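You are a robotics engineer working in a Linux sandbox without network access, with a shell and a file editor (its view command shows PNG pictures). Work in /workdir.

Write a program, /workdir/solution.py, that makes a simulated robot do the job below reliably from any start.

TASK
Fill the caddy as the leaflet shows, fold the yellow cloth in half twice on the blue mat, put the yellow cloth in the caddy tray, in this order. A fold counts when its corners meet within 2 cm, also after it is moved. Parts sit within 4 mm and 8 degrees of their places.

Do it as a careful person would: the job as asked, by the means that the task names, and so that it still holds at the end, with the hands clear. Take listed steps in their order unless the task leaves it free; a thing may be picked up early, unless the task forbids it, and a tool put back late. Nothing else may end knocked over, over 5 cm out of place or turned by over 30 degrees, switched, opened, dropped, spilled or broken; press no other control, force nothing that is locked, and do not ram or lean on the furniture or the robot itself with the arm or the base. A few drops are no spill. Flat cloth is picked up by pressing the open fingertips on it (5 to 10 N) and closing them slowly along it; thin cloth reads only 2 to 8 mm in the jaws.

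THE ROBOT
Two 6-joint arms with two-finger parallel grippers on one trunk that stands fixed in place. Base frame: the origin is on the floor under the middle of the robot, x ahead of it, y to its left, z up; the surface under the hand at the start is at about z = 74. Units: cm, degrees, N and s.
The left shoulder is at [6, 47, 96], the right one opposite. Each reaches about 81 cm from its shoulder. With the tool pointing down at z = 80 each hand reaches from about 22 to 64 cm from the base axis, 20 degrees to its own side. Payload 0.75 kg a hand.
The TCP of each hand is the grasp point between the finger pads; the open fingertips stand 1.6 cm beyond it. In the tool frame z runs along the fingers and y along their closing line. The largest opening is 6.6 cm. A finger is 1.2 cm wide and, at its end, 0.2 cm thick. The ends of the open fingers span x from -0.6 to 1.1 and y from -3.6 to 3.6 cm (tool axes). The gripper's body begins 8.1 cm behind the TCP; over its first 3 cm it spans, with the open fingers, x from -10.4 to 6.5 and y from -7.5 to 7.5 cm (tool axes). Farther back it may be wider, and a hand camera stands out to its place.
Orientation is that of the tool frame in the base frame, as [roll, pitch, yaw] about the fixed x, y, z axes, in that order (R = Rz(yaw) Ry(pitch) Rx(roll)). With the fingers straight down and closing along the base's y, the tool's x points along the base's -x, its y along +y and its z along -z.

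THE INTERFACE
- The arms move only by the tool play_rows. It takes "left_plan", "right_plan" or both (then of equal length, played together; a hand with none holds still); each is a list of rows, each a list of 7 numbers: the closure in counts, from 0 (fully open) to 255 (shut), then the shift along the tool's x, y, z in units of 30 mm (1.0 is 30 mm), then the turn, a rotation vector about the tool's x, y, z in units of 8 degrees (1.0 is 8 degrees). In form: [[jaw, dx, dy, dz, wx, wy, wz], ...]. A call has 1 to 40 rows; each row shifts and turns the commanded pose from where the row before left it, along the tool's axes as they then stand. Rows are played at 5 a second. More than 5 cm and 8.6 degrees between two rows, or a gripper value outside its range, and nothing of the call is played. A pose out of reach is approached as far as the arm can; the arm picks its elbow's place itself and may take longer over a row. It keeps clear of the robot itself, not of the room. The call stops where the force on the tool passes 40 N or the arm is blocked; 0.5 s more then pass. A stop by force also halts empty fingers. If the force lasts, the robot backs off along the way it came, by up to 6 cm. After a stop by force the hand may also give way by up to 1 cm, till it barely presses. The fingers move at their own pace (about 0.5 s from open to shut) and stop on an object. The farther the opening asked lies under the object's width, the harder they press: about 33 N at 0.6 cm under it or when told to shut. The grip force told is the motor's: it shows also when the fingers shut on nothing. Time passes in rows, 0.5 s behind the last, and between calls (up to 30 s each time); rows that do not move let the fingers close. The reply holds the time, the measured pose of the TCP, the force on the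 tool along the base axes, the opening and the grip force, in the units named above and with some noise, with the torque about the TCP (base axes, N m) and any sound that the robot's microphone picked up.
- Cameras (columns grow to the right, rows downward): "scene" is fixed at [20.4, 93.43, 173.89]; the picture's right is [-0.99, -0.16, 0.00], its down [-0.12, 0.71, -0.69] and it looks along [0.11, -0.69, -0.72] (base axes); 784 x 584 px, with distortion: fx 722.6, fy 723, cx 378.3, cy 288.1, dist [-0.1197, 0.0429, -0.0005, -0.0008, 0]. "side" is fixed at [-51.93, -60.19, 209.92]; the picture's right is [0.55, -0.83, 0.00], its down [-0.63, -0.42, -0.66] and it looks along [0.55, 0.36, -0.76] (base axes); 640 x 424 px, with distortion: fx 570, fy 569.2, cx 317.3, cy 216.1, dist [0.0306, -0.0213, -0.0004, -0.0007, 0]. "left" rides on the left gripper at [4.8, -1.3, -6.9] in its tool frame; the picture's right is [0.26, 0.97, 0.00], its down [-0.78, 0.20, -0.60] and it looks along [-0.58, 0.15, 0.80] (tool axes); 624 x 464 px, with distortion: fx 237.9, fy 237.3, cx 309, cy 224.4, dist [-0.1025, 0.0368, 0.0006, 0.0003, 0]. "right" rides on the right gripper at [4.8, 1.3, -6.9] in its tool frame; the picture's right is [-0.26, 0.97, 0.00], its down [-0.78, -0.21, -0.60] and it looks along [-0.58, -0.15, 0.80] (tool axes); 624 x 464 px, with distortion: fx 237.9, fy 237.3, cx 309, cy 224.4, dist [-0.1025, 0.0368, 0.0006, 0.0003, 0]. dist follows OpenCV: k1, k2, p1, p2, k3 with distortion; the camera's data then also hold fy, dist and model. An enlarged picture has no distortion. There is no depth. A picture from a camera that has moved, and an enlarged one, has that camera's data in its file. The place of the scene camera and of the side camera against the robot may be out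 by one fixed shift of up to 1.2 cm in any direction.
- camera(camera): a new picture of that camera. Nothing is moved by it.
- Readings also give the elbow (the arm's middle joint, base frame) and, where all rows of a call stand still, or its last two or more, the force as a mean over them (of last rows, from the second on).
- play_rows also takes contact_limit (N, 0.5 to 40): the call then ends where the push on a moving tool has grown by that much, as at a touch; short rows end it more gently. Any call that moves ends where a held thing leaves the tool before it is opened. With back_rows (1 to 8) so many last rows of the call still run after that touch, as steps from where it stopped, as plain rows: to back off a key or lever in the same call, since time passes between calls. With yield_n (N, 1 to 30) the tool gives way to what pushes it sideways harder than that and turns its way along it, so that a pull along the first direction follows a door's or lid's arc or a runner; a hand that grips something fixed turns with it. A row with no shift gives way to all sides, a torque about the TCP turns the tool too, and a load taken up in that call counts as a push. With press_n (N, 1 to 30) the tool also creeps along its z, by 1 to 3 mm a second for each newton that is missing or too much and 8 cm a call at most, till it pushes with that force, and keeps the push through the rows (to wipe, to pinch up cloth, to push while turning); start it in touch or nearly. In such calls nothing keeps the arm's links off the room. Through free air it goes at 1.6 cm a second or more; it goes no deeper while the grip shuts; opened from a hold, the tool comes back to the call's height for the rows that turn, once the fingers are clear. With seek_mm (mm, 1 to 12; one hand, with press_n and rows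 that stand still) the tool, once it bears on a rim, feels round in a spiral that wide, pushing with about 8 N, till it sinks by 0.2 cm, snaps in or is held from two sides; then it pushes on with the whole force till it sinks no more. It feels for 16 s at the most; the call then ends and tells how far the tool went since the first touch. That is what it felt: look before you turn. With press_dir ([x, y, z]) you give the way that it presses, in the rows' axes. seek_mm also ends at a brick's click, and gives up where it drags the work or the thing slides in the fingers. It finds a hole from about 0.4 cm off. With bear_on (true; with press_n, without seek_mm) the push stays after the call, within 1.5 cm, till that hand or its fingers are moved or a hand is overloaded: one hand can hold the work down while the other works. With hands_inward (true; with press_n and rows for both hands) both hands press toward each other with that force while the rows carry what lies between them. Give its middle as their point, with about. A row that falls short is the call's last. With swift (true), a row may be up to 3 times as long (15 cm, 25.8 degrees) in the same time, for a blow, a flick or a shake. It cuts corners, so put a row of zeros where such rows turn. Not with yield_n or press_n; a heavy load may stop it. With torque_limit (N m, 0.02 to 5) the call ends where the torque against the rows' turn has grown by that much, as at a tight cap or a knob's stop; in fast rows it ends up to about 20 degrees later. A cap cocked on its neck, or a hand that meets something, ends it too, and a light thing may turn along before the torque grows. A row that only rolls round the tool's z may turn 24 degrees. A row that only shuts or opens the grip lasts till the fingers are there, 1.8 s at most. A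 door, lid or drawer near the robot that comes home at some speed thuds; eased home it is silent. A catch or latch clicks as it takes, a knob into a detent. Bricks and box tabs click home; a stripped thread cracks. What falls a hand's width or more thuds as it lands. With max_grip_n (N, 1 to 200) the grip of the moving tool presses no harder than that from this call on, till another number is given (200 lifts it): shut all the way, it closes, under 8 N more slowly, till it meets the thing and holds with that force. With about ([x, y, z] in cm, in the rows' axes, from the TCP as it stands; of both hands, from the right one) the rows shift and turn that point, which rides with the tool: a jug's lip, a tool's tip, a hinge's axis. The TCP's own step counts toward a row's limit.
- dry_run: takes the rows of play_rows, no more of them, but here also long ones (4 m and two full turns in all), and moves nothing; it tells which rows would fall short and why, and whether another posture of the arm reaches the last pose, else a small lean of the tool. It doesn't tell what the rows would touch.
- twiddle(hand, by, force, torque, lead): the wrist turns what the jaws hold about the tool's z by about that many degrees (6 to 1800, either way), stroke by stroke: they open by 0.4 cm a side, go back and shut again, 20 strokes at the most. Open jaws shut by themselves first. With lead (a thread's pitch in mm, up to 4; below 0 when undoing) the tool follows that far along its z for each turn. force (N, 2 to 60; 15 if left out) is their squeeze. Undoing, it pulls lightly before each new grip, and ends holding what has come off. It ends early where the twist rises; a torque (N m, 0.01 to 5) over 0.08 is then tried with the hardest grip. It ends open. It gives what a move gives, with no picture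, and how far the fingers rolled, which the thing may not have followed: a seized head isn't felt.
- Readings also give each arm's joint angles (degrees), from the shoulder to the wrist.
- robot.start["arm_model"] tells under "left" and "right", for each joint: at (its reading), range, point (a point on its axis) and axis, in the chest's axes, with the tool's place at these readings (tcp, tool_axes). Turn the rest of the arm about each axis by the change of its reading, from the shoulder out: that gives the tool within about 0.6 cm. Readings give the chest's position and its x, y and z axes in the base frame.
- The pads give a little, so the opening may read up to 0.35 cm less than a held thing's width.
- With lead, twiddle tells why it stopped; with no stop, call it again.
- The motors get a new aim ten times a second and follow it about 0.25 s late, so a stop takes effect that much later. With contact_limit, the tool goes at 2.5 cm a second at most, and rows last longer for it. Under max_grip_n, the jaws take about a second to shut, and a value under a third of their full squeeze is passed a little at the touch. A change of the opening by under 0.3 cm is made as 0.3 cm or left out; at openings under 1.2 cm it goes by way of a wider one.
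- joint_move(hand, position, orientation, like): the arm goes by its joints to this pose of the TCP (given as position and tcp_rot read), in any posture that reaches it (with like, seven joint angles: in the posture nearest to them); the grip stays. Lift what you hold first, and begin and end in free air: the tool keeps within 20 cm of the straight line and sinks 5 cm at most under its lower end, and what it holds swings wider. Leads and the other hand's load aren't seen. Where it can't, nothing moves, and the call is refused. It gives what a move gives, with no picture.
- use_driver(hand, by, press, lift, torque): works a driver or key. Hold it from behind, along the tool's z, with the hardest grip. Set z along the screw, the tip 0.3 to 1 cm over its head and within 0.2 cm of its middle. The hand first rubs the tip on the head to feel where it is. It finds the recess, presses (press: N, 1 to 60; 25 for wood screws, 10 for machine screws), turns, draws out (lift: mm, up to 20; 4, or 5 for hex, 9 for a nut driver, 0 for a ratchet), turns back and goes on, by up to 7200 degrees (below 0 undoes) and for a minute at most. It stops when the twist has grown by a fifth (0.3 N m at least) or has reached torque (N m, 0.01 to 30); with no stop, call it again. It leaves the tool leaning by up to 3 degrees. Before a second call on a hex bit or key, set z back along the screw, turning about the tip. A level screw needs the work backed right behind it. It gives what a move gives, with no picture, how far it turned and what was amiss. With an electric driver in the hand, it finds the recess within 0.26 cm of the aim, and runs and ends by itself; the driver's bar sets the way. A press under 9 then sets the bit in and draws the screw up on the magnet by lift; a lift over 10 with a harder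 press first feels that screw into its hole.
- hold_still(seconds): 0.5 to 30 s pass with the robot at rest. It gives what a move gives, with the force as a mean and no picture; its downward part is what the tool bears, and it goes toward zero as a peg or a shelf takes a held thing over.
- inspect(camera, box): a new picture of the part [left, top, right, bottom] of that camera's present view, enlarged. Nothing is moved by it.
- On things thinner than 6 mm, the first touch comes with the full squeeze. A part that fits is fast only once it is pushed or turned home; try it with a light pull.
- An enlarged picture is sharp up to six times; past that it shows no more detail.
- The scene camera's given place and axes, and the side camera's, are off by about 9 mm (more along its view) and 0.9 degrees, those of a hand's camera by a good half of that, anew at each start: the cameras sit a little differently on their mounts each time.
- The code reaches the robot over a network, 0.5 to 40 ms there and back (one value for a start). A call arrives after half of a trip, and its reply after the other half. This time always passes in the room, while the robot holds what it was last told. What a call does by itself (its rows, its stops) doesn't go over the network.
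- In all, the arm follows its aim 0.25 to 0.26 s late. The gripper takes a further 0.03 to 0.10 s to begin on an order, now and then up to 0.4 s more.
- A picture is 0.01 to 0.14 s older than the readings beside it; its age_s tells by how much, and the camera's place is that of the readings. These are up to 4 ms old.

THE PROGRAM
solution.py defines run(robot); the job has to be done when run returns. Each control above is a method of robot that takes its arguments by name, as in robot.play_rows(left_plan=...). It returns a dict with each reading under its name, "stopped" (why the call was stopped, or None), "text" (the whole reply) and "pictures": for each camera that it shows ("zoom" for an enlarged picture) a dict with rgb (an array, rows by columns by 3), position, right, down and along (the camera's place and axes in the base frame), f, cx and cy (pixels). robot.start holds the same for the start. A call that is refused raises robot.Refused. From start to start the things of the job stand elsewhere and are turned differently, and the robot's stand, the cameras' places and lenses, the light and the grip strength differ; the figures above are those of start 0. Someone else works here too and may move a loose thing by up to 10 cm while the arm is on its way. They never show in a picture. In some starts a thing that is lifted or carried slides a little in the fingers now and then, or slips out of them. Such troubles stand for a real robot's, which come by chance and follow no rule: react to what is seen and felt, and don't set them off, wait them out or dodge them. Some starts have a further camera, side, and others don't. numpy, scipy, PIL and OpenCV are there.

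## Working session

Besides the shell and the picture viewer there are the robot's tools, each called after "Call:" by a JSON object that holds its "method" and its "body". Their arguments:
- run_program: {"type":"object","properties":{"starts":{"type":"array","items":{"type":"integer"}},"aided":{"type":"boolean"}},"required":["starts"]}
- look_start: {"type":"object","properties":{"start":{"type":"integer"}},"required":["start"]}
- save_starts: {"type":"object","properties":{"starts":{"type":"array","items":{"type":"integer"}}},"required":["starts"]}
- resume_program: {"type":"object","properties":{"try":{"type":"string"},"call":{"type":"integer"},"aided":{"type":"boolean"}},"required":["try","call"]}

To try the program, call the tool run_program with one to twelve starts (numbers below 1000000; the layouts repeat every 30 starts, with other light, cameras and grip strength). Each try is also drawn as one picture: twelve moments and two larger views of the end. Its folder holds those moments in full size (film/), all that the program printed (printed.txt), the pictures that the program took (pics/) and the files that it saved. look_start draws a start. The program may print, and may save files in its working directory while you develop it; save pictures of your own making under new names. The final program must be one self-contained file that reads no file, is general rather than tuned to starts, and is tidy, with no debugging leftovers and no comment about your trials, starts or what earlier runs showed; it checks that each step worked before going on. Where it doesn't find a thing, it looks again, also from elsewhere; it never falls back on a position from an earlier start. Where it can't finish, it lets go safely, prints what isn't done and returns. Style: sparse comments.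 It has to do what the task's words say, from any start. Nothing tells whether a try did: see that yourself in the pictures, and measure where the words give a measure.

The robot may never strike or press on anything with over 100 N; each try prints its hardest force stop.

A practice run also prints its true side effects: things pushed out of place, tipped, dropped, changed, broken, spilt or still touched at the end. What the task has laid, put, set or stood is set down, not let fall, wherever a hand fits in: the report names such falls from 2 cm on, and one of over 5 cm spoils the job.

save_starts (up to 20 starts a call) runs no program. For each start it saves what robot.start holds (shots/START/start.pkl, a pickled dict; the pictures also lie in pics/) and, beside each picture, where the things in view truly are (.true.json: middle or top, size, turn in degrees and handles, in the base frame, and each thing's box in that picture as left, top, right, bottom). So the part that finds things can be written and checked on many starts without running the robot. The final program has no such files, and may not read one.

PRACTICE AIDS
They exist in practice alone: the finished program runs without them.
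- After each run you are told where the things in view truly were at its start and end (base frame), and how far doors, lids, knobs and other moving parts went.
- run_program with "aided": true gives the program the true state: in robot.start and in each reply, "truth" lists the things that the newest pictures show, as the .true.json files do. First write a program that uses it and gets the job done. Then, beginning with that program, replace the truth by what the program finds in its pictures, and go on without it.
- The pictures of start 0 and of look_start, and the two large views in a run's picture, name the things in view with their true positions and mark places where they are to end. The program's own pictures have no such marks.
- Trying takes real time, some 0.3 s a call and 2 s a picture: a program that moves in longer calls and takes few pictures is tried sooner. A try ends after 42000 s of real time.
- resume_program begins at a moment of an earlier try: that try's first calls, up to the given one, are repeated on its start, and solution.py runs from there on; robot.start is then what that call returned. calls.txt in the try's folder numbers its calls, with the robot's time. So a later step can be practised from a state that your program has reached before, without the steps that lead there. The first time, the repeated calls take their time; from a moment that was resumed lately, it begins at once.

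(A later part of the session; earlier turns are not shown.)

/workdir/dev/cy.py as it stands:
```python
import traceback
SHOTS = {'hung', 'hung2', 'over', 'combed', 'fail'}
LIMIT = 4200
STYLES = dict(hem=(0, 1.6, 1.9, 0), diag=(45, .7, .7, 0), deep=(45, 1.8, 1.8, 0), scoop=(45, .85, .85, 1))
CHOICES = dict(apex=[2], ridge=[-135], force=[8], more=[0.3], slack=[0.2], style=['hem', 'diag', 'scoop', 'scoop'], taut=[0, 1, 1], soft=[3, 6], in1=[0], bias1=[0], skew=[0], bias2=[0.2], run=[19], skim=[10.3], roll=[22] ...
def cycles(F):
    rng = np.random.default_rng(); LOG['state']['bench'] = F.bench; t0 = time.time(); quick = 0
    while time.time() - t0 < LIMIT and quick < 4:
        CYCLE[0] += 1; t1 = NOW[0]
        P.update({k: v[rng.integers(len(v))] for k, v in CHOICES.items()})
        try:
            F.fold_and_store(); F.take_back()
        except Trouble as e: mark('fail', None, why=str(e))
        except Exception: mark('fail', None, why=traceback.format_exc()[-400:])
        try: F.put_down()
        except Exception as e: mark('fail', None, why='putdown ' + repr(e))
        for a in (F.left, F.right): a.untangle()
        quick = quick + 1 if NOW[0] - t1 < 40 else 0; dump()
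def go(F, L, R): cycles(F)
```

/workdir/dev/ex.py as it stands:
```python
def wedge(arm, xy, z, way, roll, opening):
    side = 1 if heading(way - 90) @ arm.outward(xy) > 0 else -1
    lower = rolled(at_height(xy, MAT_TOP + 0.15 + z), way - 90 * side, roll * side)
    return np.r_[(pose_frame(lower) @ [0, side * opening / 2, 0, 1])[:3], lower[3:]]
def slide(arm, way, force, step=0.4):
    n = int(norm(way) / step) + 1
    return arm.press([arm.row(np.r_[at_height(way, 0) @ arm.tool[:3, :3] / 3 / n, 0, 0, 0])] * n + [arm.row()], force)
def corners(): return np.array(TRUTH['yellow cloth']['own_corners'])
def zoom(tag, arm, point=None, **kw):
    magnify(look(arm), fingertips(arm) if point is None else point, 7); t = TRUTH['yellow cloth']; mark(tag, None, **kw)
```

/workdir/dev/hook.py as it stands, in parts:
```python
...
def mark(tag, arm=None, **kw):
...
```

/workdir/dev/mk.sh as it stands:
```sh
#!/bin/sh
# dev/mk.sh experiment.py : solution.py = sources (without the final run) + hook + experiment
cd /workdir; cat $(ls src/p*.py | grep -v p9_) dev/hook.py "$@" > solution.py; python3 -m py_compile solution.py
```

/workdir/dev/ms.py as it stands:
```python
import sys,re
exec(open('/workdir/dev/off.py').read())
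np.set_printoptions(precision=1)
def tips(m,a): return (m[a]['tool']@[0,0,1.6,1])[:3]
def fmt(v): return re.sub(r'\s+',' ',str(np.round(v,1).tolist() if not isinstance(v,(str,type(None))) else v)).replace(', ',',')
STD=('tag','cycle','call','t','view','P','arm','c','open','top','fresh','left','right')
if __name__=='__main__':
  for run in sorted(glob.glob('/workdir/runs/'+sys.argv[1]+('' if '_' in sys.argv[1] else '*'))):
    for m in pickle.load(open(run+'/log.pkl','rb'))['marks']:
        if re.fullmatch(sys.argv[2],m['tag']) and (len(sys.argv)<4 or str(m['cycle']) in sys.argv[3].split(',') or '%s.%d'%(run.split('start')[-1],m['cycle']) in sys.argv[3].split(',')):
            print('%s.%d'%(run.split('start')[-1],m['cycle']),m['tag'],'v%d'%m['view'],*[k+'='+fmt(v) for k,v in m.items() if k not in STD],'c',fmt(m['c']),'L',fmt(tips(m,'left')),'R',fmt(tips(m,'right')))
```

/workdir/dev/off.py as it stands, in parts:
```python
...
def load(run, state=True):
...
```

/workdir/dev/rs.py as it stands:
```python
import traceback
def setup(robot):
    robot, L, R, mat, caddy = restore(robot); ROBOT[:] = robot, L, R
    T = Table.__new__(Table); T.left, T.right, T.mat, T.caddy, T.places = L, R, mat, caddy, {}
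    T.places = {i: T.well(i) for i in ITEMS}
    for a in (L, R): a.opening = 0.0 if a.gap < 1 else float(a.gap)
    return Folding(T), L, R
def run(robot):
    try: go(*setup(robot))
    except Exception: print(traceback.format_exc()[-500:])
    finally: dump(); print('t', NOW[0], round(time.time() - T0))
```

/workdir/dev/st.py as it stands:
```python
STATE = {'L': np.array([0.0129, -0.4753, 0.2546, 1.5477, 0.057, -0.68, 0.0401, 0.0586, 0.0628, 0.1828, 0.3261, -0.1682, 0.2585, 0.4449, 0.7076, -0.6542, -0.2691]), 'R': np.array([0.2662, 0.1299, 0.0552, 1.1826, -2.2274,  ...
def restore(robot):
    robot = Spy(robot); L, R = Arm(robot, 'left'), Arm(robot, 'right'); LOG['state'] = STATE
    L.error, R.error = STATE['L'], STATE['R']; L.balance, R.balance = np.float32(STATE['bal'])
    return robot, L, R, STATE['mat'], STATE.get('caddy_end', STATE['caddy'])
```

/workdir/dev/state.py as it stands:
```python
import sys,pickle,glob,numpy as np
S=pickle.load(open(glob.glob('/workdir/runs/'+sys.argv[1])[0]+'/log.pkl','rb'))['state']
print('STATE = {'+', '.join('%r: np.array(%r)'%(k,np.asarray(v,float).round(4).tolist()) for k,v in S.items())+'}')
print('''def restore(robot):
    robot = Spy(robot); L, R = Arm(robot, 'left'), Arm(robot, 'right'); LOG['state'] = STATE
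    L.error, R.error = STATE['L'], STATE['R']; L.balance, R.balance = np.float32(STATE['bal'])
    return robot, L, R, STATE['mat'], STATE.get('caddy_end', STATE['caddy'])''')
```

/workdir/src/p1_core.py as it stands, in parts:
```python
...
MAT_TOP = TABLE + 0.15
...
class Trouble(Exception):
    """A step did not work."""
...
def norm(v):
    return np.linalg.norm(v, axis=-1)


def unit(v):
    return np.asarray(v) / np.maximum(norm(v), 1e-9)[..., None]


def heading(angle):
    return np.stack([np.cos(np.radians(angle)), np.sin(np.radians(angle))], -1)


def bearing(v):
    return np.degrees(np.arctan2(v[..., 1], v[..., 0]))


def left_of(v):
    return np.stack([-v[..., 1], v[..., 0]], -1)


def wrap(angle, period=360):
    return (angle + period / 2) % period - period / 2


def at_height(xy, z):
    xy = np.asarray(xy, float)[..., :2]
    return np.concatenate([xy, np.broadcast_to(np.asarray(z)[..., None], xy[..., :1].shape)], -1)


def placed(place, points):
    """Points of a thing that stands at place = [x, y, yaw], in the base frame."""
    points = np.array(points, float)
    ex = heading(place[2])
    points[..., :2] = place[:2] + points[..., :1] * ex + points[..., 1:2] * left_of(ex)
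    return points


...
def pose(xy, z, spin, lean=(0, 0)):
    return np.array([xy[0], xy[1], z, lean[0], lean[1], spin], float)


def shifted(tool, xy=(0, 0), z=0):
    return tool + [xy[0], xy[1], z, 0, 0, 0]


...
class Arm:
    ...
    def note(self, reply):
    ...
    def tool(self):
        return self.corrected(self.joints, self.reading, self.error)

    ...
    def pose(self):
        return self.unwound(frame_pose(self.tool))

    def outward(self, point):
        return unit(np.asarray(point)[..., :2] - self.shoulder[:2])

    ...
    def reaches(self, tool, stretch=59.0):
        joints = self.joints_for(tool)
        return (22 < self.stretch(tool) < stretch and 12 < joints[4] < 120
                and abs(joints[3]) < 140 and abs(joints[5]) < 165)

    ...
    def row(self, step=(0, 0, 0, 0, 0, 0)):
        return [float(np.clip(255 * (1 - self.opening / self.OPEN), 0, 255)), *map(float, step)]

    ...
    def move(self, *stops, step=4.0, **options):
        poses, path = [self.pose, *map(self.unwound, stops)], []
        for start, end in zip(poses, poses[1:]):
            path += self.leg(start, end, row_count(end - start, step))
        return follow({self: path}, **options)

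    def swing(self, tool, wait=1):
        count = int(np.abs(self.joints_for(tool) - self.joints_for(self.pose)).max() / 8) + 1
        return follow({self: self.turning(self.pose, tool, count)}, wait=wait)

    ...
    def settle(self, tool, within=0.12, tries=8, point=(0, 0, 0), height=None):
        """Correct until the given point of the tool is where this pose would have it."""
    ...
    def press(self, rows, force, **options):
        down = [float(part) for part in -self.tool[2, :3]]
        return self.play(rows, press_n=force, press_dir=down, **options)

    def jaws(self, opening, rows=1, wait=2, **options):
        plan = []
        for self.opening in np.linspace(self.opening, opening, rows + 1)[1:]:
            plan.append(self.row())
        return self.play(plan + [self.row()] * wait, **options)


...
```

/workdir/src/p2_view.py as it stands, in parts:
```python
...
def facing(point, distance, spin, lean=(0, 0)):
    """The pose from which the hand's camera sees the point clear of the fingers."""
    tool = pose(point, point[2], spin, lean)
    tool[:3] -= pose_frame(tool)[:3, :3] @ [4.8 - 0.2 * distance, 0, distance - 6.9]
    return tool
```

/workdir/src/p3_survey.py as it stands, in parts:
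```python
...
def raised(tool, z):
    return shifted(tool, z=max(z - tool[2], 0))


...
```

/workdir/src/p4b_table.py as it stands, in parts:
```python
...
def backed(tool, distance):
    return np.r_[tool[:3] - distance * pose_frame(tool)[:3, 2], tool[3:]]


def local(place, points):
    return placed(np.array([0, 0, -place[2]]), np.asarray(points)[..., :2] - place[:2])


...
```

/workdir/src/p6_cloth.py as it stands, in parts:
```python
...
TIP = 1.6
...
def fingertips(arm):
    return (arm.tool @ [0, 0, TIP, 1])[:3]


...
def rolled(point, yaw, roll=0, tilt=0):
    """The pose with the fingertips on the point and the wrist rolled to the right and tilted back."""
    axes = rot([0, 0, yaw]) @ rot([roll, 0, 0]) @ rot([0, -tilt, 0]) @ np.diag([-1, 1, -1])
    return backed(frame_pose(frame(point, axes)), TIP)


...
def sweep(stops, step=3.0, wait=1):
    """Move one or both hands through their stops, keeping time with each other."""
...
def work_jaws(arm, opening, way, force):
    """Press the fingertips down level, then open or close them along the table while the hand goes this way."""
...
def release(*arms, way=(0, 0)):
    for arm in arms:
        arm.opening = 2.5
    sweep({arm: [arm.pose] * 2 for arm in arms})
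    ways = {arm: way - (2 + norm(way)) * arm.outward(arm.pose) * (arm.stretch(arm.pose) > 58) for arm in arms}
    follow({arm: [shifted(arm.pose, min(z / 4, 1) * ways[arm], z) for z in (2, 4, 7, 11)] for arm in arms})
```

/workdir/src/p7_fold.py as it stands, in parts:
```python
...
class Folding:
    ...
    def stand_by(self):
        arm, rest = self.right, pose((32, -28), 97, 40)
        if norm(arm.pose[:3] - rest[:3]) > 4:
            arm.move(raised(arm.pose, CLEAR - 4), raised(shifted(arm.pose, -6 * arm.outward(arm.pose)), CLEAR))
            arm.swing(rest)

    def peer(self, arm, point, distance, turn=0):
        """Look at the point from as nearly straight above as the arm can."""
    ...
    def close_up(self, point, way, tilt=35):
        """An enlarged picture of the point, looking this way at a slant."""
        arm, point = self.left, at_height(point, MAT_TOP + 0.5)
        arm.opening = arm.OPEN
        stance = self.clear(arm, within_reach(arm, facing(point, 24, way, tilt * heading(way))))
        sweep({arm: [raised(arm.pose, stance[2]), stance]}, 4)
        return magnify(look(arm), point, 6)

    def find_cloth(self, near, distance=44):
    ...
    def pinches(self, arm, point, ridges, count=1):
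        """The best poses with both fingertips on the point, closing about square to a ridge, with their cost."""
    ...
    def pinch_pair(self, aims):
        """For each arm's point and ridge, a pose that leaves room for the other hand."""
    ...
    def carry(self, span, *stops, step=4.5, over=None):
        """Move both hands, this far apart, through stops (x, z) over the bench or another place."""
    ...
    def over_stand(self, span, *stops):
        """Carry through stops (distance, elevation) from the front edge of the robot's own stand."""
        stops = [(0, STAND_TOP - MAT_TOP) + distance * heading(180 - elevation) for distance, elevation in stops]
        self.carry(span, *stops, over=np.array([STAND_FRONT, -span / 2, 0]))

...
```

```bash
cd /workdir
cat > dev/f2.py <<'E'
def go(F, L, R):
    P.update({k: v[0] for k, v in CHOICES.items()})
    p = F.find_cloth(F.at(8, 15)[:2], 30); mark('start', L); c = corners(); c = c[c[:, 1].argsort()]
    across = unit(c[2:, :2].mean(0) - c[:2, :2].mean(0)); ahead = -left_of(across); yaw = bearing(ahead)
    spot = c[:2, :2].mean(0) + V['along'] * ahead; goal = c[2:, :2].mean(0) + V['along'] * ahead
    R.swing(facing(at_height(spot, 76), 24, yaw + 60, 62 * heading(yaw + 60)))
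    def see(tag, **kw): zoom(tag, R, fingertips(L), gap=10 * L.gap, **kw)
    L.opening = V['depth'] + V['out']
    t = rolled(at_height(spot + (V['depth'] - V['out']) / 2 * across, MAT_TOP), yaw)
    sweep({L: [shifted(t, z=8), shifted(t, z=1.5)]}); L.settle(shifted(t, z=.6), .15, 4, height=.4); see('hover')
    work_jaws(L, 0, V['shift'] * L.opening / 2 * across, V['force']); see('shut')
    L.move(shifted(L.pose, across * .5, 2.5), step=1, wait=1); see('lift')
    def at(y, z, roll): return rolled(at_height(goal - y * across, MAT_TOP + z), yaw, -roll)
    sweep({L: [at(24, 7, 0), at(15, 10, 10)]}, 2); mark('mid', R)
    sweep({L: [at(8, 7.5, 30), at(3, 3.5, 42), at(V['end'], 1.0, 45)]}, 1.5); mark('down', L)
    L.jaws(1.6); L.move(shifted(L.pose, 2 * across, .7), shifted(L.pose, 4 * across, 3), shifted(L.pose, 5 * across, 8), step=1.5); mark('free', L)
    F.find_cloth(F.at(8, 20)[:2], 26); mark('end', L)
E
echo "V=dict(along=6.5,depth=2.4,out=.7,shift=1,force=8,end=1.2)" > /tmp/x.py; dev/mk.sh dev/st.py dev/rs.py dev/cy.py dev/ex.py dev/f2.py /tmp/x.py
```

```text
(no output)
```

Call:
{"method": "resume_program", "body": {"try": "021_start0", "call": 241, "aided": true}}

```text
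start 0: the program ran to its end; ended at 419 s after 34 calls; force stops 0; side effects: none; picture: runs/061_start0/film.png
truly, at the start (base frame, cm): air duster middle [32.5, -5.3, 79.9], turned -26.0 degrees; putty pot middle [27.5, -19.3, 76.8], turned 145.0 degrees; screen spray middle [33.4, -12.1, 79.3], turned 169.0 degrees; swab tube middle [28.5, -10.8, 78.0], turned -97.0 degrees; keyboard brush middle [26.7, -27.7, 77.8], turned -112.0 degrees; yellow cloth middle [53.8, 16.8, 76.0], its own corners [[41.8, 19.5, 75.6], [45.9, 15.8, 74.3], [55.4, 5.0, 74.3], [58.7, 21.7, 77.6]], 29% lying open; blue mat top [50.5, 17.5, 74.2], turned -100.0 degrees; caddy tray top [46.5, -17.3, 74.4], turned -100.0 degrees; caddy middle [49.5, -17.8, 75.5], turned -100.0 degrees
truly, at the end (base frame, cm): air duster middle [60.3, -11.9, 80.3], turned -81.0 degrees; putty pot middle [59.4, -17.2, 77.2], turned 153.0 degrees; screen spray middle [58.6, -22.1, 79.7], turned -127.0 degrees; swab tube middle [57.8, -26.3, 78.4], turned -74.0 degrees; keyboard brush middle [57.2, -30.1, 78.2], turned -94.0 degrees; yellow cloth middle [41.0, 21.3, 75.0], its own corners [[37.1, 30.8, 77.0], [36.8, 30.9, 74.5], [35.7, 31.8, 74.3], [31.6, 11.8, 74.3]], 33% lying open; blue mat top [50.5, 17.5, 74.2], turned -100.0 degrees; caddy tray top [45.6, -18.2, 74.4], turned -100.0 degrees; caddy middle [48.5, -18.7, 75.5], turned -100.0 degrees; fan carton middle [50.7, 51.4, 75.2], turned -93.0 degrees; paste carton middle [62.6, 49.9, 75.1], turned -16.0 degrees
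truly, parts that move: white spares box right front ear turns from 90 (shut) to 0 (open) degrees: -0 at the start, -0 to -0 on the way, -0 at the end; white spares box right side turns from 90 (shut) to 0 (open) degrees: 0 at the start, 0 to 0 on the way, 0 at the end; white spares box right back ear turns from 90 (shut) to 0 (open) degrees: 0 at the start, 0 to 0 on the way, 0 at the end; white spares box right lid wing turns from 90 (shut) to 0 (open) degrees: 0 at the start, 0 to 0 on the way, 0 at the end; white spares box front wall turns from 90 (shut) to 0 (open) degrees: -0 at the start, -0 to -0 on the way, -0 at the end; white spares box wall top turns from 90 (shut) to 0 (open) degrees: -0 at the start, -0 to -0 on the way, -0 at the end
t 419.1 81
```

```bash
cd /workdir && python3 dev/ms.py 061 '.*' | sed 's/ R \[.*//'; python3 dev/tg.py 061 'hover|shut|lift|mid|down|free|end' 4 full
```

```text
0.0 start v2 c [[32.7,3.1,75.5],[36.8,31.2,74.6],[35.8,32.3,74.3],[32.4,3.3,74.5]] L [38.9,10.3,95.1]
0.0 hover v4 gap=31.0 c [[32.7,3.1,75.5],[36.8,31.2,74.6],[35.8,32.3,74.3],[32.4,3.3,74.5]] L [39.0,3.2,74.7]
0.0 pressed v5 tool=[39.1,3.0,76.1,0.1,-0.1,-7.1] c [[32.8,2.9,75.3],[36.8,31.2,74.6],[35.8,32.3,74.3],[32.5,3.1,74.4]] L [39.1,3.0,74.5]
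0.0 shut v7 gap=3.7 c [[33.6,1.6,75.1],[36.6,30.2,74.6],[35.6,31.2,74.3],[32.7,2.2,74.5]] L [39.2,3.9,74.4]
0.0 lift v9 gap=1.5 c [[33.2,2.8,76.4],[36.8,30.8,74.7],[35.7,31.7,74.3],[32.4,3.0,74.5]] L [39.0,5.3,75.9]
0.0 mid v10 c [[35.2,18.0,85.6],[36.8,30.8,74.7],[35.7,31.7,74.3],[32.5,2.8,74.4]] L [40.9,15.9,84.4]
0.0 down v11 c [[36.7,30.7,77.1],[36.8,30.9,74.5],[35.7,31.8,74.3],[31.6,11.7,74.4]] L [42.5,29.2,75.4]
0.0 free v12 c [[37.1,30.8,77.0],[36.8,30.9,74.5],[35.7,31.8,74.3],[31.6,11.8,74.3]] L [43.1,34.3,83.4]
0.0 end v15 c [[37.1,30.8,77.0],[36.8,30.9,74.5],[35.7,31.8,74.3],[31.6,11.8,74.3]] L [41.5,15.4,91.3]
7
```

View /workdir/view/a.png

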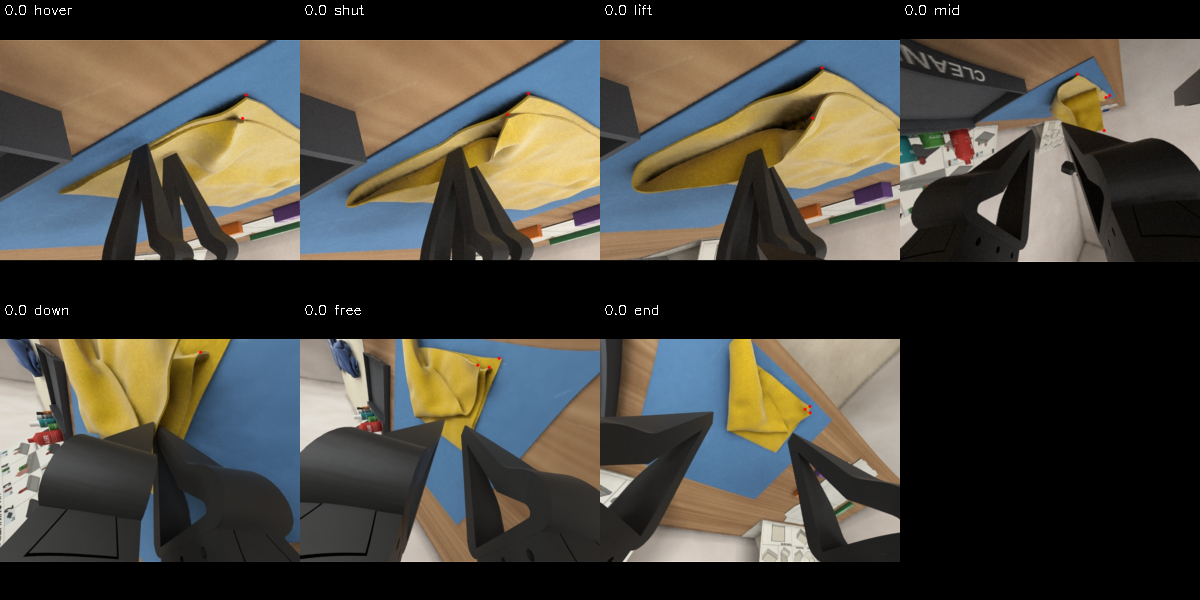

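```bash
cd /workdir; cat dev/tp.py; python3 dev/tp.py 057 6 23 "m['tag']=='corners' and m['open']>=0.8"
```

```text
import sys,re
exec(open('/workdir/dev/off.py').read())
# tp.py RUN cols half 'condition on m' : top views (view of the mark itself, centred on the cloth)
cols=int(sys.argv[2]); half=float(sys.argv[3]); w=min(1200//cols,400); ims=[]; tags=[]
for run in sorted(glob.glob('/workdir/runs/'+sys.argv[1]+('' if '_' in sys.argv[1] else '*'))):
    D=load(run.split('/')[-1]); M=D['marks']; st=int(run.split('start')[-1])
    for k,m in enumerate(M):
        tag=m['tag']; prev=M[k-1]['tag']
        if eval(sys.argv[4]):
            ids=[i for i in range(max(m['view']-3,M[k-1]['view']+1 if k else 0),m['view']+1)] or [m['view']]
            t=[t for i in ids for t in D['views'][i]['reply'].get('truth') or [] if t['name']=='yellow cloth']
            c=t[-1]['centre'][:2] if t else m['c'].mean(0)[:2]
            tops=[top(D,i,c,half,2*half/(2*w-1)*1.0001)[:2*w-1,:2*w-1] for i in ids]
            ims.append(cv2.resize(max(tops,key=lambda im:cv2.inRange(cv2.cvtColor(im,cv2.COLOR_BGR2HSV),(18,140,50),(32,255,255)).sum()),(w,w),interpolation=cv2.INTER_AREA)); tags.append('%d.%d'%(st,m['cycle']))
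mont(ims[:64],'/workdir/view/a.png',cols,1,tags); print(len(ims))
41
```

View /workdir/view/a.png

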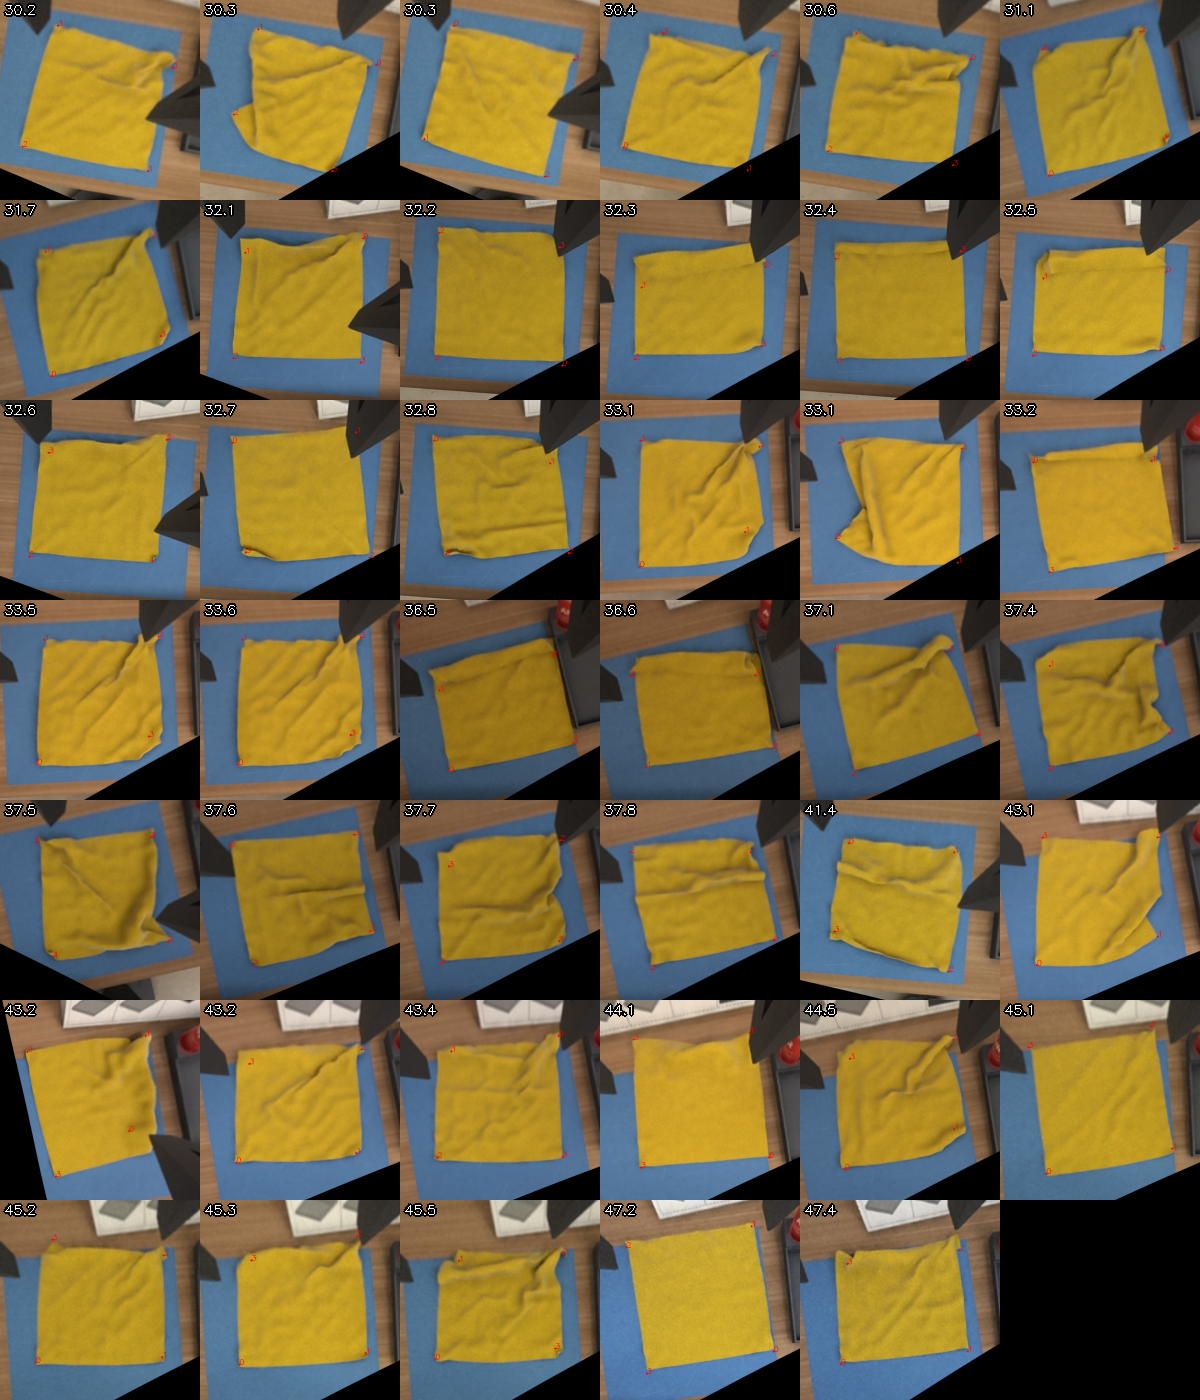

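```bash
cd /workdir && python3 - <<'E'
import pickle,glob
for run in sorted(glob.glob('runs/057_*')):
    M=pickle.load(open(run+'/log.pkl','rb'))['marks']
    print(run[-2:],[(m['cycle'],m['call'],int(m['t']),m['open']) for m in M if m['tag']=='corners' and m['open']>=.8][:3])
E
python3 dev/state.py 057_start37 > dev/st37.py; cat dev/st37.py | tr ',' '\n' | tail -22 | tr '\n' ','; cat src/p4b_table.py; sed -n '/^def travel/,$p' src/p3_survey.py; grep -n "def raised\|def backed\|def within_reach\|def outside\|def local\|^CLEAR" -A4 src/*.py | head -60
```

```text
30 [(2, 406, 635, 0.93), (3, 657, 1051, 0.8), (3, 769, 1225, 0.94)]
31 [(1, 682, 997, 0.9), (7, 1426, 2212, 0.86)]
32 [(1, 462, 745, 0.88), (2, 522, 844, 0.97), (3, 581, 935, 0.8)]
33 [(1, 415, 583, 0.86), (1, 496, 730, 0.81), (2, 568, 835, 0.87)]
36 [(5, 1017, 1658, 0.83), (6, 1086, 1759, 0.8)]
37 [(1, 369, 536, 0.82), (4, 665, 998, 0.8), (5, 726, 1102, 0.8)]
40 []
41 [(4, 1057, 1701, 0.83)]
43 [(1, 423, 613, 0.87), (2, 623, 918, 0.84), (2, 921, 1400, 0.83)]
44 [(1, 371, 540, 0.94), (5, 1218, 1882, 0.86)]
45 [(1, 353, 539, 0.98), (2, 561, 879, 0.87), (3, 788, 1233, 0.89)]
47 [(2, 385, 620, 1.0), (4, 1175, 1935, 0.8)]
 'caddy_end': np.array([54.8477, -17.5747, -79.8929]), 'bench': np.array([32.9593, -1.2362, 9.0])},def restore(robot):,    robot = Spy(robot); L, R = Arm(robot, 'left'), Arm(robot, 'right'); LOG['state'] = STATE,    L.error, R.error = STATE['L'], STATE['R']; L.balance, R.balance = np.float32(STATE['bal']),    return robot, L, R, STATE['mat'], STATE.get('caddy_end', STATE['caddy']),

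# ---------------------------------------------------------------- room for the hands

def block(*spans):
    ticks = [np.linspace(low, high, int((high - low) / 1.7) + 2) for low, high in spans]
    return np.stack(np.meshgrid(*ticks), -1).reshape(-1, 3)


HAND_BODY = np.concatenate([block((-1.9, 2.4), (-7.5, 7.5), (-9.8, -7)), block((3, 6.7), (-2.4, 2.4), (-9.3, -7)),
                            block((-3.6, 2.5), (-3, 3), (-22, -10)), block((-10.6, -4), (-2.4, 2.4), (-14, -9.7))])


def hand_points(opening):
    fingers = [(x * min(0.6 + 0.42 * d, 2.8), side * (opening / 2 + y * np.clip(0.55 * d - 0.2, 0.2, 2.5)), 1.6 - d)
               for d in np.arange(0, 8.5, 0.9) for x in (-1, 0, 1) for y in (0, 1) for side in (-1, 1)]
    return np.concatenate([fingers, HAND_BODY])


def backed(tool, distance):
    return np.r_[tool[:3] - distance * pose_frame(tool)[:3, 2], tool[3:]]


def local(place, points):
    return placed(np.array([0, 0, -place[2]]), np.asarray(points)[..., :2] - place[:2])


def outside(place, size, points):
    """How far the points lie outside a rectangle; negative inside it."""
    return (np.abs(local(place, points)) - size / 2).max(-1)


class Table:
    """Where things stand, and how much room they leave a hand."""

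    def __init__(self, survey):
        self.left, self.right = survey.arms
        self.mat, self.caddy, self.places = survey.mat, survey.caddy, {}
        for item in ITEMS:
            spots = self.ground(self.caddy, 42)
            sure, place = find_standing(survey.views, item, spots[spots[:, 2] == TABLE])
            if sure > 0.35:
                self.places[item] = place

    def well(self, item):
        return Place(placed(self.caddy, [item.well, WELL_ROW, FLOOR]), UP)

    def move_caddy(self, caddy):
        seated = [item for item, place in self.places.items() if norm(place.foot - self.well(item).foot) < 0.1]
        self.caddy = caddy
        self.places.update({item: self.well(item) for item in seated})

    def ground(self, near, span):
        """Spots on the table and in the tray."""
        spots = grid(near, span, 0.4).reshape(-1, 2)
        within = outside(self.caddy, CADDY_SIZE, spots) < 0
        free = ~within | (local(self.caddy, spots)[:, 1] < WELL_ROW - 3)
        return at_height(spots, np.where(within, FLOOR, TABLE))[free & (spots[:, 0] > STAND_FRONT) | ~free.any()]

    def room(self, arm, tool, hand, item=None):
        """Least distance from these points of the hand, and from the forearm, to all but the item."""
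        matrix = pose_frame(tool)
        wrist = backed(tool, arm.HAND)[:3]
        forearm = wrist - at_height(np.outer(range(0, 25, 3), arm.outward(wrist)), 4)
        points = np.concatenate([hand @ matrix[:3, :3].T + matrix[:3, 3], forearm])
        xy, z = points[:, :2], points[:, 2]
        back, off = local(self.caddy, xy)[:, 1], outside(self.caddy, CADDY_SIZE, xy)
        top = np.where(norm(points - tool[:3]) > 6, z - TABLE, np.inf)
        stand = np.maximum(xy[:, 0] - STAND_FRONT - 1, z - STAND_TOP)
        leaflet = np.maximum(19 + 0.5 * (z - TABLE) - back, z - 101)
        walls = np.maximum(np.abs(off + 0.25) - 0.25, z - WALL_TOP)
        wells = np.max([off, WELL_ROW - 3 - back, z - RIM], 0) + 0.7
        items = []
        for other, (foot, axis) in self.places.items():
            aside, along = norm(np.cross(points - foot, axis)), (points - foot) @ axis
            items += [np.max([aside - width / 2, along - height, -along], 0) for width, height
                      in ((other.width, other.shoulder), (other.cap_width, other.height)) if other is not item]
        return np.min([top, stand, leaflet, walls, wells, *items])
def travel(arm, tool):
    """Go there over the top of everything on the table."""
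    arm.untangle()
    if arm.move(raised(arm.pose, CLEAR), raised(tool, CLEAR), tool, wait=1):
        raise Trouble(f"the {arm.name} arm was stopped on its way")


def park(arm):
    rest = pose((30, 48 * arm.side), 106, 0)
    if norm(arm.pose[:3] - rest[:3]) > 4:
        travel(arm, rest)


def survey_table(robot, left, right):
    survey = Survey((left, right))
    views = [View(arm, robot.start["pictures"][arm.name]) for arm in (left, right)]
    park(right)
    for y in (22, 42, 2):
        left.move(pose((36, y), 112, 0), wait=1)
        views.append(look(left))
        balance_colours(views[2:])
        survey.mat = find_rectangle(views, "blue", MAT_SIZE, range(-180, 0, 3))
        if survey.mat is not None:
            break
    else:
        raise Trouble("the blue mat was not found")
    survey.add(views[-1])

    def near_mat(*spots):
        return list(placed(np.r_[survey.mat[:2], wrap(survey.mat[2], 90)], spots))

    def wells():
        return [] if survey.caddy is None else [placed(survey.caddy, [0, WELL_ROW])]

    survey.tour(left, lambda: near_mat((0, -12), (-12, 12), (-12, -14), (10, -18), (10, 12)))
    park(left)
    survey.tour(right, lambda: near_mat((0, -26), (-14, -24)) + wells())
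    survey.refine()
    if survey.refine() > 1 or survey.caddy is None:
        raise Trouble("the mat and the caddy could not be measured")
    return survey

src/p3_survey.py:204:CLEAR = TABLE + 19
src/p3_survey.py-205-
src/p3_survey.py-206-
src/p3_survey.py:207:def within_reach(arm, tool):
src/p3_survey.py-208-    """The pose, drawn toward the shoulder or pushed from it as far as the arm needs."""
src/p3_survey.py-209-    options = (shifted(tool, way * size * arm.outward(tool)) for size in range(60) for way in (-1, 1))
src/p3_survey.py-210-    return next((option for option in options if arm.reaches(option, 57)), tool)
src/p3_survey.py-211-
--
src/p3_survey.py:213:def raised(tool, z):
src/p3_survey.py-214-    return shifted(tool, z=max(z - tool[2], 0))
src/p3_survey.py-215-
src/p3_survey.py-216-
src/p3_survey.py-217-def travel(arm, tool):
--
src/p4b_table.py:20:def backed(tool, distance):
src/p4b_table.py-21-    return np.r_[tool[:3] - distance * pose_frame(tool)[:3, 2], tool[3:]]
src/p4b_table.py-22-
src/p4b_table.py-23-
src/p4b_table.py:24:def local(place, points):
src/p4b_table.py-25-    return placed(np.array([0, 0, -place[2]]), np.asarray(points)[..., :2] - place[:2])
src/p4b_table.py-26-
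src/p4b_table.py-27-
src/p4b_table.py:28:def outside(place, size, points):
src/p4b_table.py-29-    """How far the points lie outside a rectangle; negative inside it."""
src/p4b_table.py-30-    return (np.abs(local(place, points)) - size / 2).max(-1)
src/p4b_table.py-31-
src/p4b_table.py-32-
```

```bash
cd /workdir && cat >> dev/ex.py <<'E'
def stylus(arm, points, spin, least=0):
    out = arm.outward(np.mean(points, 0)); spin = bearing(out) + wrap(spin - bearing(out), 180)
    for tilt in sorted(range(-30, 52, 3), key=lambda t: abs(t - least)):
        tools = [backed(pose(p, MAT_TOP + 0.5 * np.sin(np.radians(abs(tilt))), spin, tilt * out), TIP) for p in points]
        if all(arm.reaches(t, 57.5 + abs(tilt) / 22) for t in tools): return tools
    raise Trouble('no reach')
def pin(arm, point, force=15):
    arm.opening = 1.0; t = stylus(arm, [point], bearing(arm.outward(point)), 30)[0]
    arm.swing(shifted(t, z=10)); sweep({arm: [shifted(t, z=1)]}); arm.settle(shifted(t, z=.6), .3, 2, height=.4)
    arm.press([arm.row()] * 6, force, bear_on=True)
def wipe(arm, a, b, force=3, opening=1.0, step=0.8, turn=0):
    arm.opening = opening; t = stylus(arm, [a, b], bearing(arm.outward(b)) + turn)[0]
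    sweep({arm: [raised(arm.pose, 82), shifted(t, z=5), shifted(t, z=.8)]}, 4); arm.press([arm.row()] * 4, force)
    r = slide(arm, b - a, force, step); f = arm.force
    arm.move(shifted(arm.pose, z=4)); return f
def top_mark(F, tag, near, d=38, **kw):
    F.peer(F.left, near, d, -20); mark(tag, None, o=100 * TRUTH['yellow cloth']['lies_open'], tz=TRUTH['yellow cloth']['top_z'], **kw)
def frame_of():
    c = corners()[:, :2]; near = c[c[:, 0].argsort()[:2]]; near = near[near[:, 1].argsort()]
    return np.r_[near[0], bearing(near[1] - near[0]) - 90]
E
cat > /tmp/x.py <<'E'
def go(F, L, R):
    P.update({k: v[0] for k, v in CHOICES.items()})
    mark('start', L); fr = frame_of(); at = lambda x, y: placed(fr, [x, y]); mid = at(15, 15)
    pin(R, at(2.5, 2.5)); top_mark(F, 'pinned', mid)
    for a, b in (((18, 18), (30, 30)), ((18, 12), (31, 18)), ((18, 7), (31, 9)), ((18, 2), (32, 1))):
        f = wipe(L, at(*a), at(*b)); top_mark(F, 'wiped', mid, f=f)
E
dev/mk.sh dev/st37.py dev/rs.py dev/cy.py dev/ex.py /tmp/x.py
```

```text
(no output)
```

Call:
{"method": "resume_program", "body": {"try": "057_start37", "call": 369, "aided": true}}

```text
start 37: the program ran to its end; ended at 584 s after 25 calls; force stops 0; side effects: screen cloth is still touched; picture: runs/062_start37/film.png
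truly, at the start (base frame, cm): air duster middle [34.0, -14.0, 79.9], turned -58.0 degrees; putty pot middle [36.6, -29.4, 76.8], turned -135.0 degrees; screen spray middle [39.1, -37.9, 79.3], turned 152.0 degrees; swab tube middle [52.3, -32.7, 78.0], turned -28.0 degrees; keyboard brush middle [37.3, -21.6, 77.8], turned -156.0 degrees; yellow cloth middle [47.0, 25.1, 76.0], its own corners [[37.2, 23.8, 75.2], [43.2, 21.0, 74.3], [56.1, 19.1, 74.3], [46.5, 38.0, 74.4]], 23% lying open; blue mat top [42.7, 18.0, 74.2], turned -77.0 degrees; caddy tray top [52.8, -15.6, 74.4], turned -77.0 degrees; caddy middle [55.7, -14.9, 75.5], turned -77.0 degrees
truly, at the end (base frame, cm): air duster middle [62.9, -6.4, 80.3], turned -65.0 degrees; putty pot middle [64.0, -11.8, 77.2], turned -75.0 degrees; screen spray middle [64.8, -16.6, 79.7], turned -141.0 degrees; swab tube middle [65.6, -20.7, 78.4], turned 45.0 degrees; keyboard brush middle [66.4, -24.5, 78.2], turned -103.0 degrees; yellow cloth middle [48.1, 16.1, 74.4], its own corners [[57.3, 35.2, 74.3], [64.9, 7.0, 74.1], [38.0, -2.3, 74.4], [30.4, 24.8, 74.7]], 94% lying open; blue mat top [42.7, 18.0, 74.2], turned -77.0 degrees; caddy tray top [51.3, -17.5, 74.4], turned -79.0 degrees; caddy middle [54.3, -16.9, 75.5], turned -79.0 degrees; fan carton middle [29.5, 49.3, 75.2], turned -70.0 degrees; paste carton middle [41.1, 52.5, 75.1], turned 7.0 degrees; leaflet middle [80.4, 21.8, 87.3], turned -81.0 degrees
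truly, parts that move: white spares box right front ear turns from 90 (shut) to 0 (open) degrees: -0 at the start, -0 to -0 on the way, -0 at the end; white spares box right side turns from 90 (shut) to 0 (open) degrees: 0 at the start, 0 to 0 on the way, 0 at the end; white spares box right lid wing turns from 90 (shut) to 0 (open) degrees: 0 at the start, 0 to 0 on the way, 0 at the end; white spares box right back ear turns from 90 (shut) to 0 (open) degrees: 0 at the start, 0 to 0 on the way, 0 at the end; white spares box front wall turns from 90 (shut) to 0 (open) degrees: -0 at the start, -0 to -0 on the way, -0 at the end; white spares box wall top turns from 90 (shut) to 0 (open) degrees: -0 at the start, -0 to -0 on the way, -0 at the end; white spares box inner wall turns from 90 (shut) to 0 (open) degrees: 0 at the start, 0 to 0 on the way, 0 at the end; white spares box back wall turns from 90 (shut) to 0 (open) degrees: -0 at the start, -0 to -0 on the way, -0 at the end
olution.py", line 1849, in run
    try: go(*setup(robot))
         ~~^^^^^^^^^^^^^^^
  File "solution.py", line 1906, in go
    f = wipe(L, at(*a), at(*b)); top_mark(F, 'wiped', mid, f=f)
  File "solution.py", line 1892, in wipe
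    arm.opening = opening; t = stylus(arm, [a, b], bearing(arm.outward(b)) + turn)[0]
                               ~~~~~~^^^^^^^^^^^^^^^^^^^^^^^^^^^^^^^^^^^^^^^^^^^^^
  File "solution.py", line 1886, in stylus
    raise Trouble('no reach')
<run_path>.Trouble: no reach

t 584.4 823
```

```bash
cd /workdir; python3 dev/ms.py 062 '.*' | sed 's/ L \[.*R/ R/'; python3 dev/tp.py 062 3 22 "tag!='start'"
```

```text
37.0 start v0 c [[57.4,29.1,74.3],[57.2,2.7,75.7],[37.6,-3.7,74.3],[28.6,24.7,74.7]] R [31.7,-28.1,96.2]
37.0 pinned v1 o=81.0 tz=78.4 c [[57.4,29.1,74.3],[57.2,2.7,75.7],[37.8,-2.9,74.3],[28.6,24.6,74.7]] R [39.6,0.1,74.8]
37.0 wiped v2 o=90.0 tz=75.4 f=[-16.4,-0.4,6.0] c [[55.8,35.9,74.3],[64.0,8.5,74.3],[38.0,-2.3,74.8],[30.4,25.1,74.7]] R [39.6,0.1,74.8]
37.0 wiped v3 o=91.0 tz=75.2 f=[-20.2,5.2,6.6] c [[55.8,36.0,74.3],[63.9,8.3,74.3],[38.0,-2.3,74.6],[29.7,24.8,74.7]] R [39.6,0.1,74.8]
37.0 wiped v4 o=94.0 tz=75.1 f=[-23.8,8.3,8.3] c [[57.3,35.2,74.3],[64.9,7.0,74.1],[38.0,-2.3,74.4],[30.4,24.8,74.7]] R [39.6,0.1,74.8]
4
```

View /workdir/view/a.png

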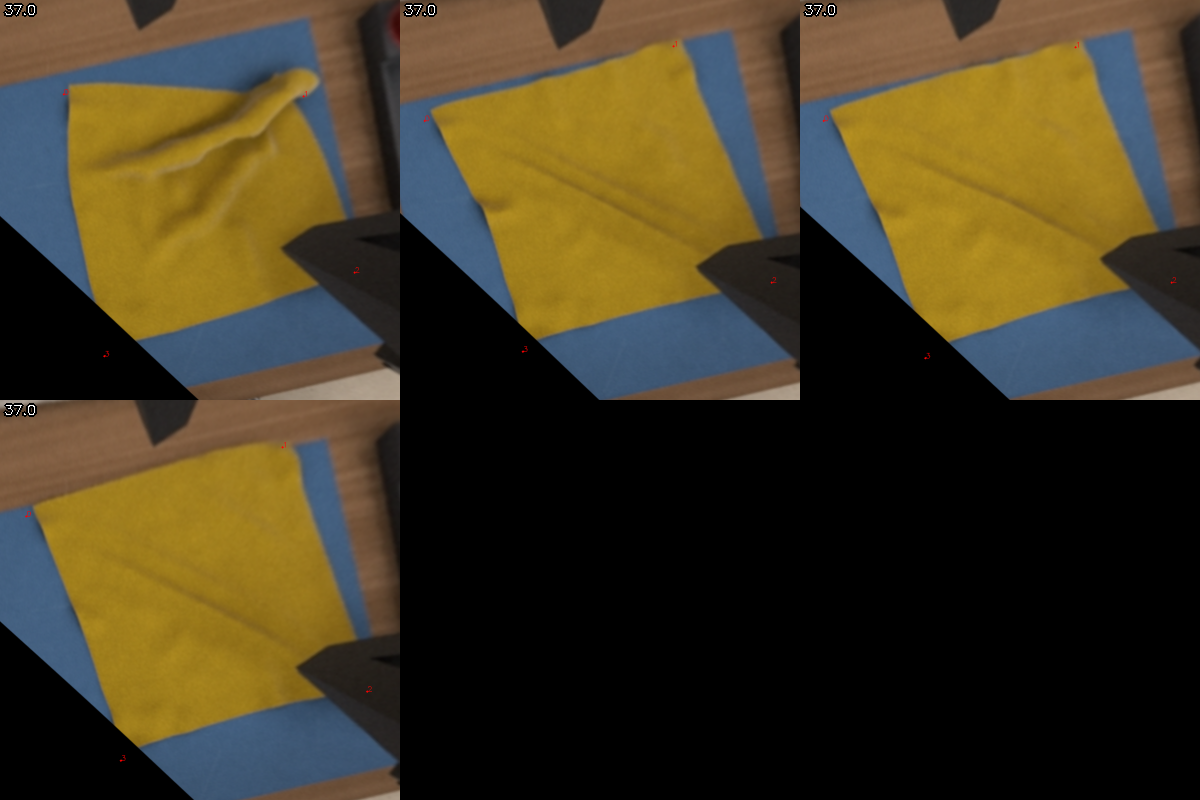

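```bash
cd /workdir; python3 - <<'E'
import pickle,glob,numpy as np
np.set_printoptions(precision=1,suppress=True)
for run in sorted(glob.glob('runs/057_*')):
    D=pickle.load(open(run+'/log.pkl','rb'))
    T=[t for v in D['views'] for t in v['reply'].get('truth') or [] if t['name']=='yellow cloth']
    C=np.array([t['own_corners'] for t in T]); o=np.array([t['lies_open'] for t in T])
    s=np.linalg.norm(C-np.roll(C,1,1),axis=2); d=np.linalg.norm(C-np.roll(C,2,1),axis=2)[:,:2]
    i=o.argmax(); print(run[-2:],s.max(0),d.max(0),'best',o[i],s[i],d[i],T[i]['top_z'])
E
```

```text
30 [29.7 29.1 29.5 29.2] [41.1 39.4] best 0.94 [28.9 27.  29.1 27.8] [40.6 39. ] 76.0
31 [29.3 28.8 26.7 28.5] [40.7 36.6] best 0.93 [29.1 25.2 26.2 28.4] [40.2 36.6] 76.7
32 [28.7 29.8 29.3 29.3] [41.6 39.4] best 0.97 [27.2 29.1 29.1 27.9] [41.6 38.4] 76.0
33 [29.2 29.1 28.9 29.6] [41.  39.4] best 0.89 [26.7 28.7 27.  22.6] [40.6 33. ] 76.1
36 [29.3 29.  29.3 27.8] [40.7 39.4] best 0.83 [29.2 18.9 27.3 20.5] [35.6 33.1] 76.7
37 [29.4 29.5 28.9 29.8] [41.1 39.2] best 0.89 [28.7 27.8 27.8 22.4] [37.6 37.8] 76.5
40 [29.2 27.7 26.6 28.6] [35.4 37.4] best 0.61 [29.2 15.5 25.1 20.3] [33.1 31.6] 79.2
41 [28.  29.7 28.8 28.5] [41.5 40.7] best 0.85 [22.9 26.  25.2 25.4] [37.  33.2] 78.1
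43 [29.4 29.2 29.1 29.6] [41.3 40.6] best 0.87 [29.3 28.6 22.9 26.6] [40.5 34.9] 77.0
44 [29.6 29.4 29.7 29.7] [41.3 41.1] best 0.94 [29.6 29.1 26.6 29.5] [41.3 39.9] 76.9
45 [29.5 29.5 28.6 29.5] [41.7 40.5] best 0.98 [29.4 29.5 28.6 28.7] [41.7 40.5] 75.2
47 [29.5 29.6 29.7 29.5] [41.5 41.6] best 1.0 [29.5 29.3 29.2 29.4] [41.5 41.6] 75.3
```

```bash
cd /workdir && cat >> dev/ex.py <<'E'
def thumb(F, arm, tip, out, depth=5.0, roll=3, force=4):
    _, t = F.pinches(arm, tip - depth * out, [bearing(out) + 90, bearing(out) - 90])[0]
    arm.opening = 1.3; sweep({arm: [raised(arm.pose, 82), shifted(t, z=5), shifted(t, z=1)]}, 4); arm.settle(shifted(t, z=.5), .3, 2, height=.4)
    arm.press([arm.row()] * 4, force); y = arm.tool[:3, 1]; s = np.sign(y[:2] @ out); way = unit(s * y[:2])
    rows = [arm.row((0, 0, 0, -(np.degrees(arm.tool[2, 1] / arm.tool[2, 2]) + s * roll) / 8, 0, 0))]
    step = np.r_[at_height(way * 2.65, 0) @ arm.tool[:3, :3] / 3 / 6, 0, 0, 0]
    for arm.opening in np.linspace(1.3, 6.6, 7)[1:]: rows.append(arm.row(step))
    arm.press(rows + [arm.row(), arm.row((0, 0, 0, s * (roll + 1.5) / 8, 0, 0)), arm.row(), arm.row()], force); mark('thumbed', arm)
    arm.move(shifted(arm.pose, z=4))
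def ordered(fr):
    c = corners(); l = local(fr, c) - 14.7
    return c[[(l @ w).argmax() for w in ((-1, -1), (1, -1), (1, 1), (-1, 1))]]
E
cat > /tmp/x.py <<'E'
def go(F, L, R):
    P.update({k: v[0] for k, v in CHOICES.items()})
    mark('start', L); fr = frame_of(); at = lambda x, y: placed(fr, [x, y]); mid = at(15, 15); c = ordered(fr)[:, :2]
    d = unit(c[2] - c[0]); pin(L, c[2] - 5 * d); need = 41.7 - norm(c[2] - c[0])
    R.swing(pose(c[0], 88, 60)); f = wipe(R, c[0] + 5 * d, c[0] + (4 - need) * d); F.stand_by(); L.move(shifted(L.pose, z=4)); top_mark(F, 'pulled', mid, f=f)
    for i in (1, 3):
        c = ordered(fr)[:, :2]; out = unit(c[i] - c.mean(0))
        F.close_up(c[i], -40, 25); mark('before')
        thumb(F, L, c[i] + .7 * out, out)
        F.close_up(c[i], -40, 25); mark('after')
    top_mark(F, 'flat', mid)
    c = ordered(fr)[:, :2]; m = (c[[0, 3]] + c[[1, 2]]) / 2; across = unit(m[1] - m[0]); yaw = bearing(across) - 90; D = 3.0
    tools = F.pinch_pair({R: (m[0] + D * across, [yaw + 90]), L: (m[1] - D * across, [yaw - 90])})
    R.opening = L.opening = 4.5
    R.swing(shifted(tools[R], -8 * R.outward(m[0]), 13)); sweep({a: [shifted(tools[a], z=7), shifted(tools[a], z=1.5)] for a in tools})
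    for a in tools: a.settle(shifted(tools[a], z=.6), .15, 4, height=.4)
    def both(rows, force):
        r = L.robot.play_rows(left_plan=rows(L), right_plan=rows(R), press_n=force); L.note(r); R.note(r)
    both(lambda a: [a.row()] * 5, 8); mark('pressed', L)
    def closing(a):
        rows = [a.row((0, 0, 0, -np.degrees(a.tool[2, 1] / a.tool[2, 2]) / 8, 0, 0)), a.row()]
        for a.opening in np.linspace(a.opening, 0, 7)[1:]: rows.append(a.row())
        return rows + [a.row()]
    both(closing, 8); mark('shut', L, g=[10 * L.gap, 10 * R.gap])
    sweep({a: [shifted(a.pose, z=2)] for a in tools}, 1); sweep({a: [shifted(a.pose, z=15)] for a in tools}, 2); mark('hung', L, g=[10 * L.gap, 10 * R.gap])
    span = norm(fingertips(L) - fingertips(R))
    hang = 7.5
    F.over_stand(span, (hang + 5, 140), *[(hang, e) for e in (90, 65, 40, 25, 40, 65, 90)], (hang + 6, 120)); mark('combed', L)
    F.carry(span, (-2, 16), (0, 13), (5, 10), (11, 4), (15, 1.5), step=3); mark('laid', L)
    release(L, R, way=3 * F.ahead); F.stand_by(); top_mark(F, 'strip', F.at(8, 15)[:2], 28)
E
dev/mk.sh dev/st37.py dev/rs.py dev/cy.py dev/ex.py /tmp/x.py
```

```text
(no output)
```

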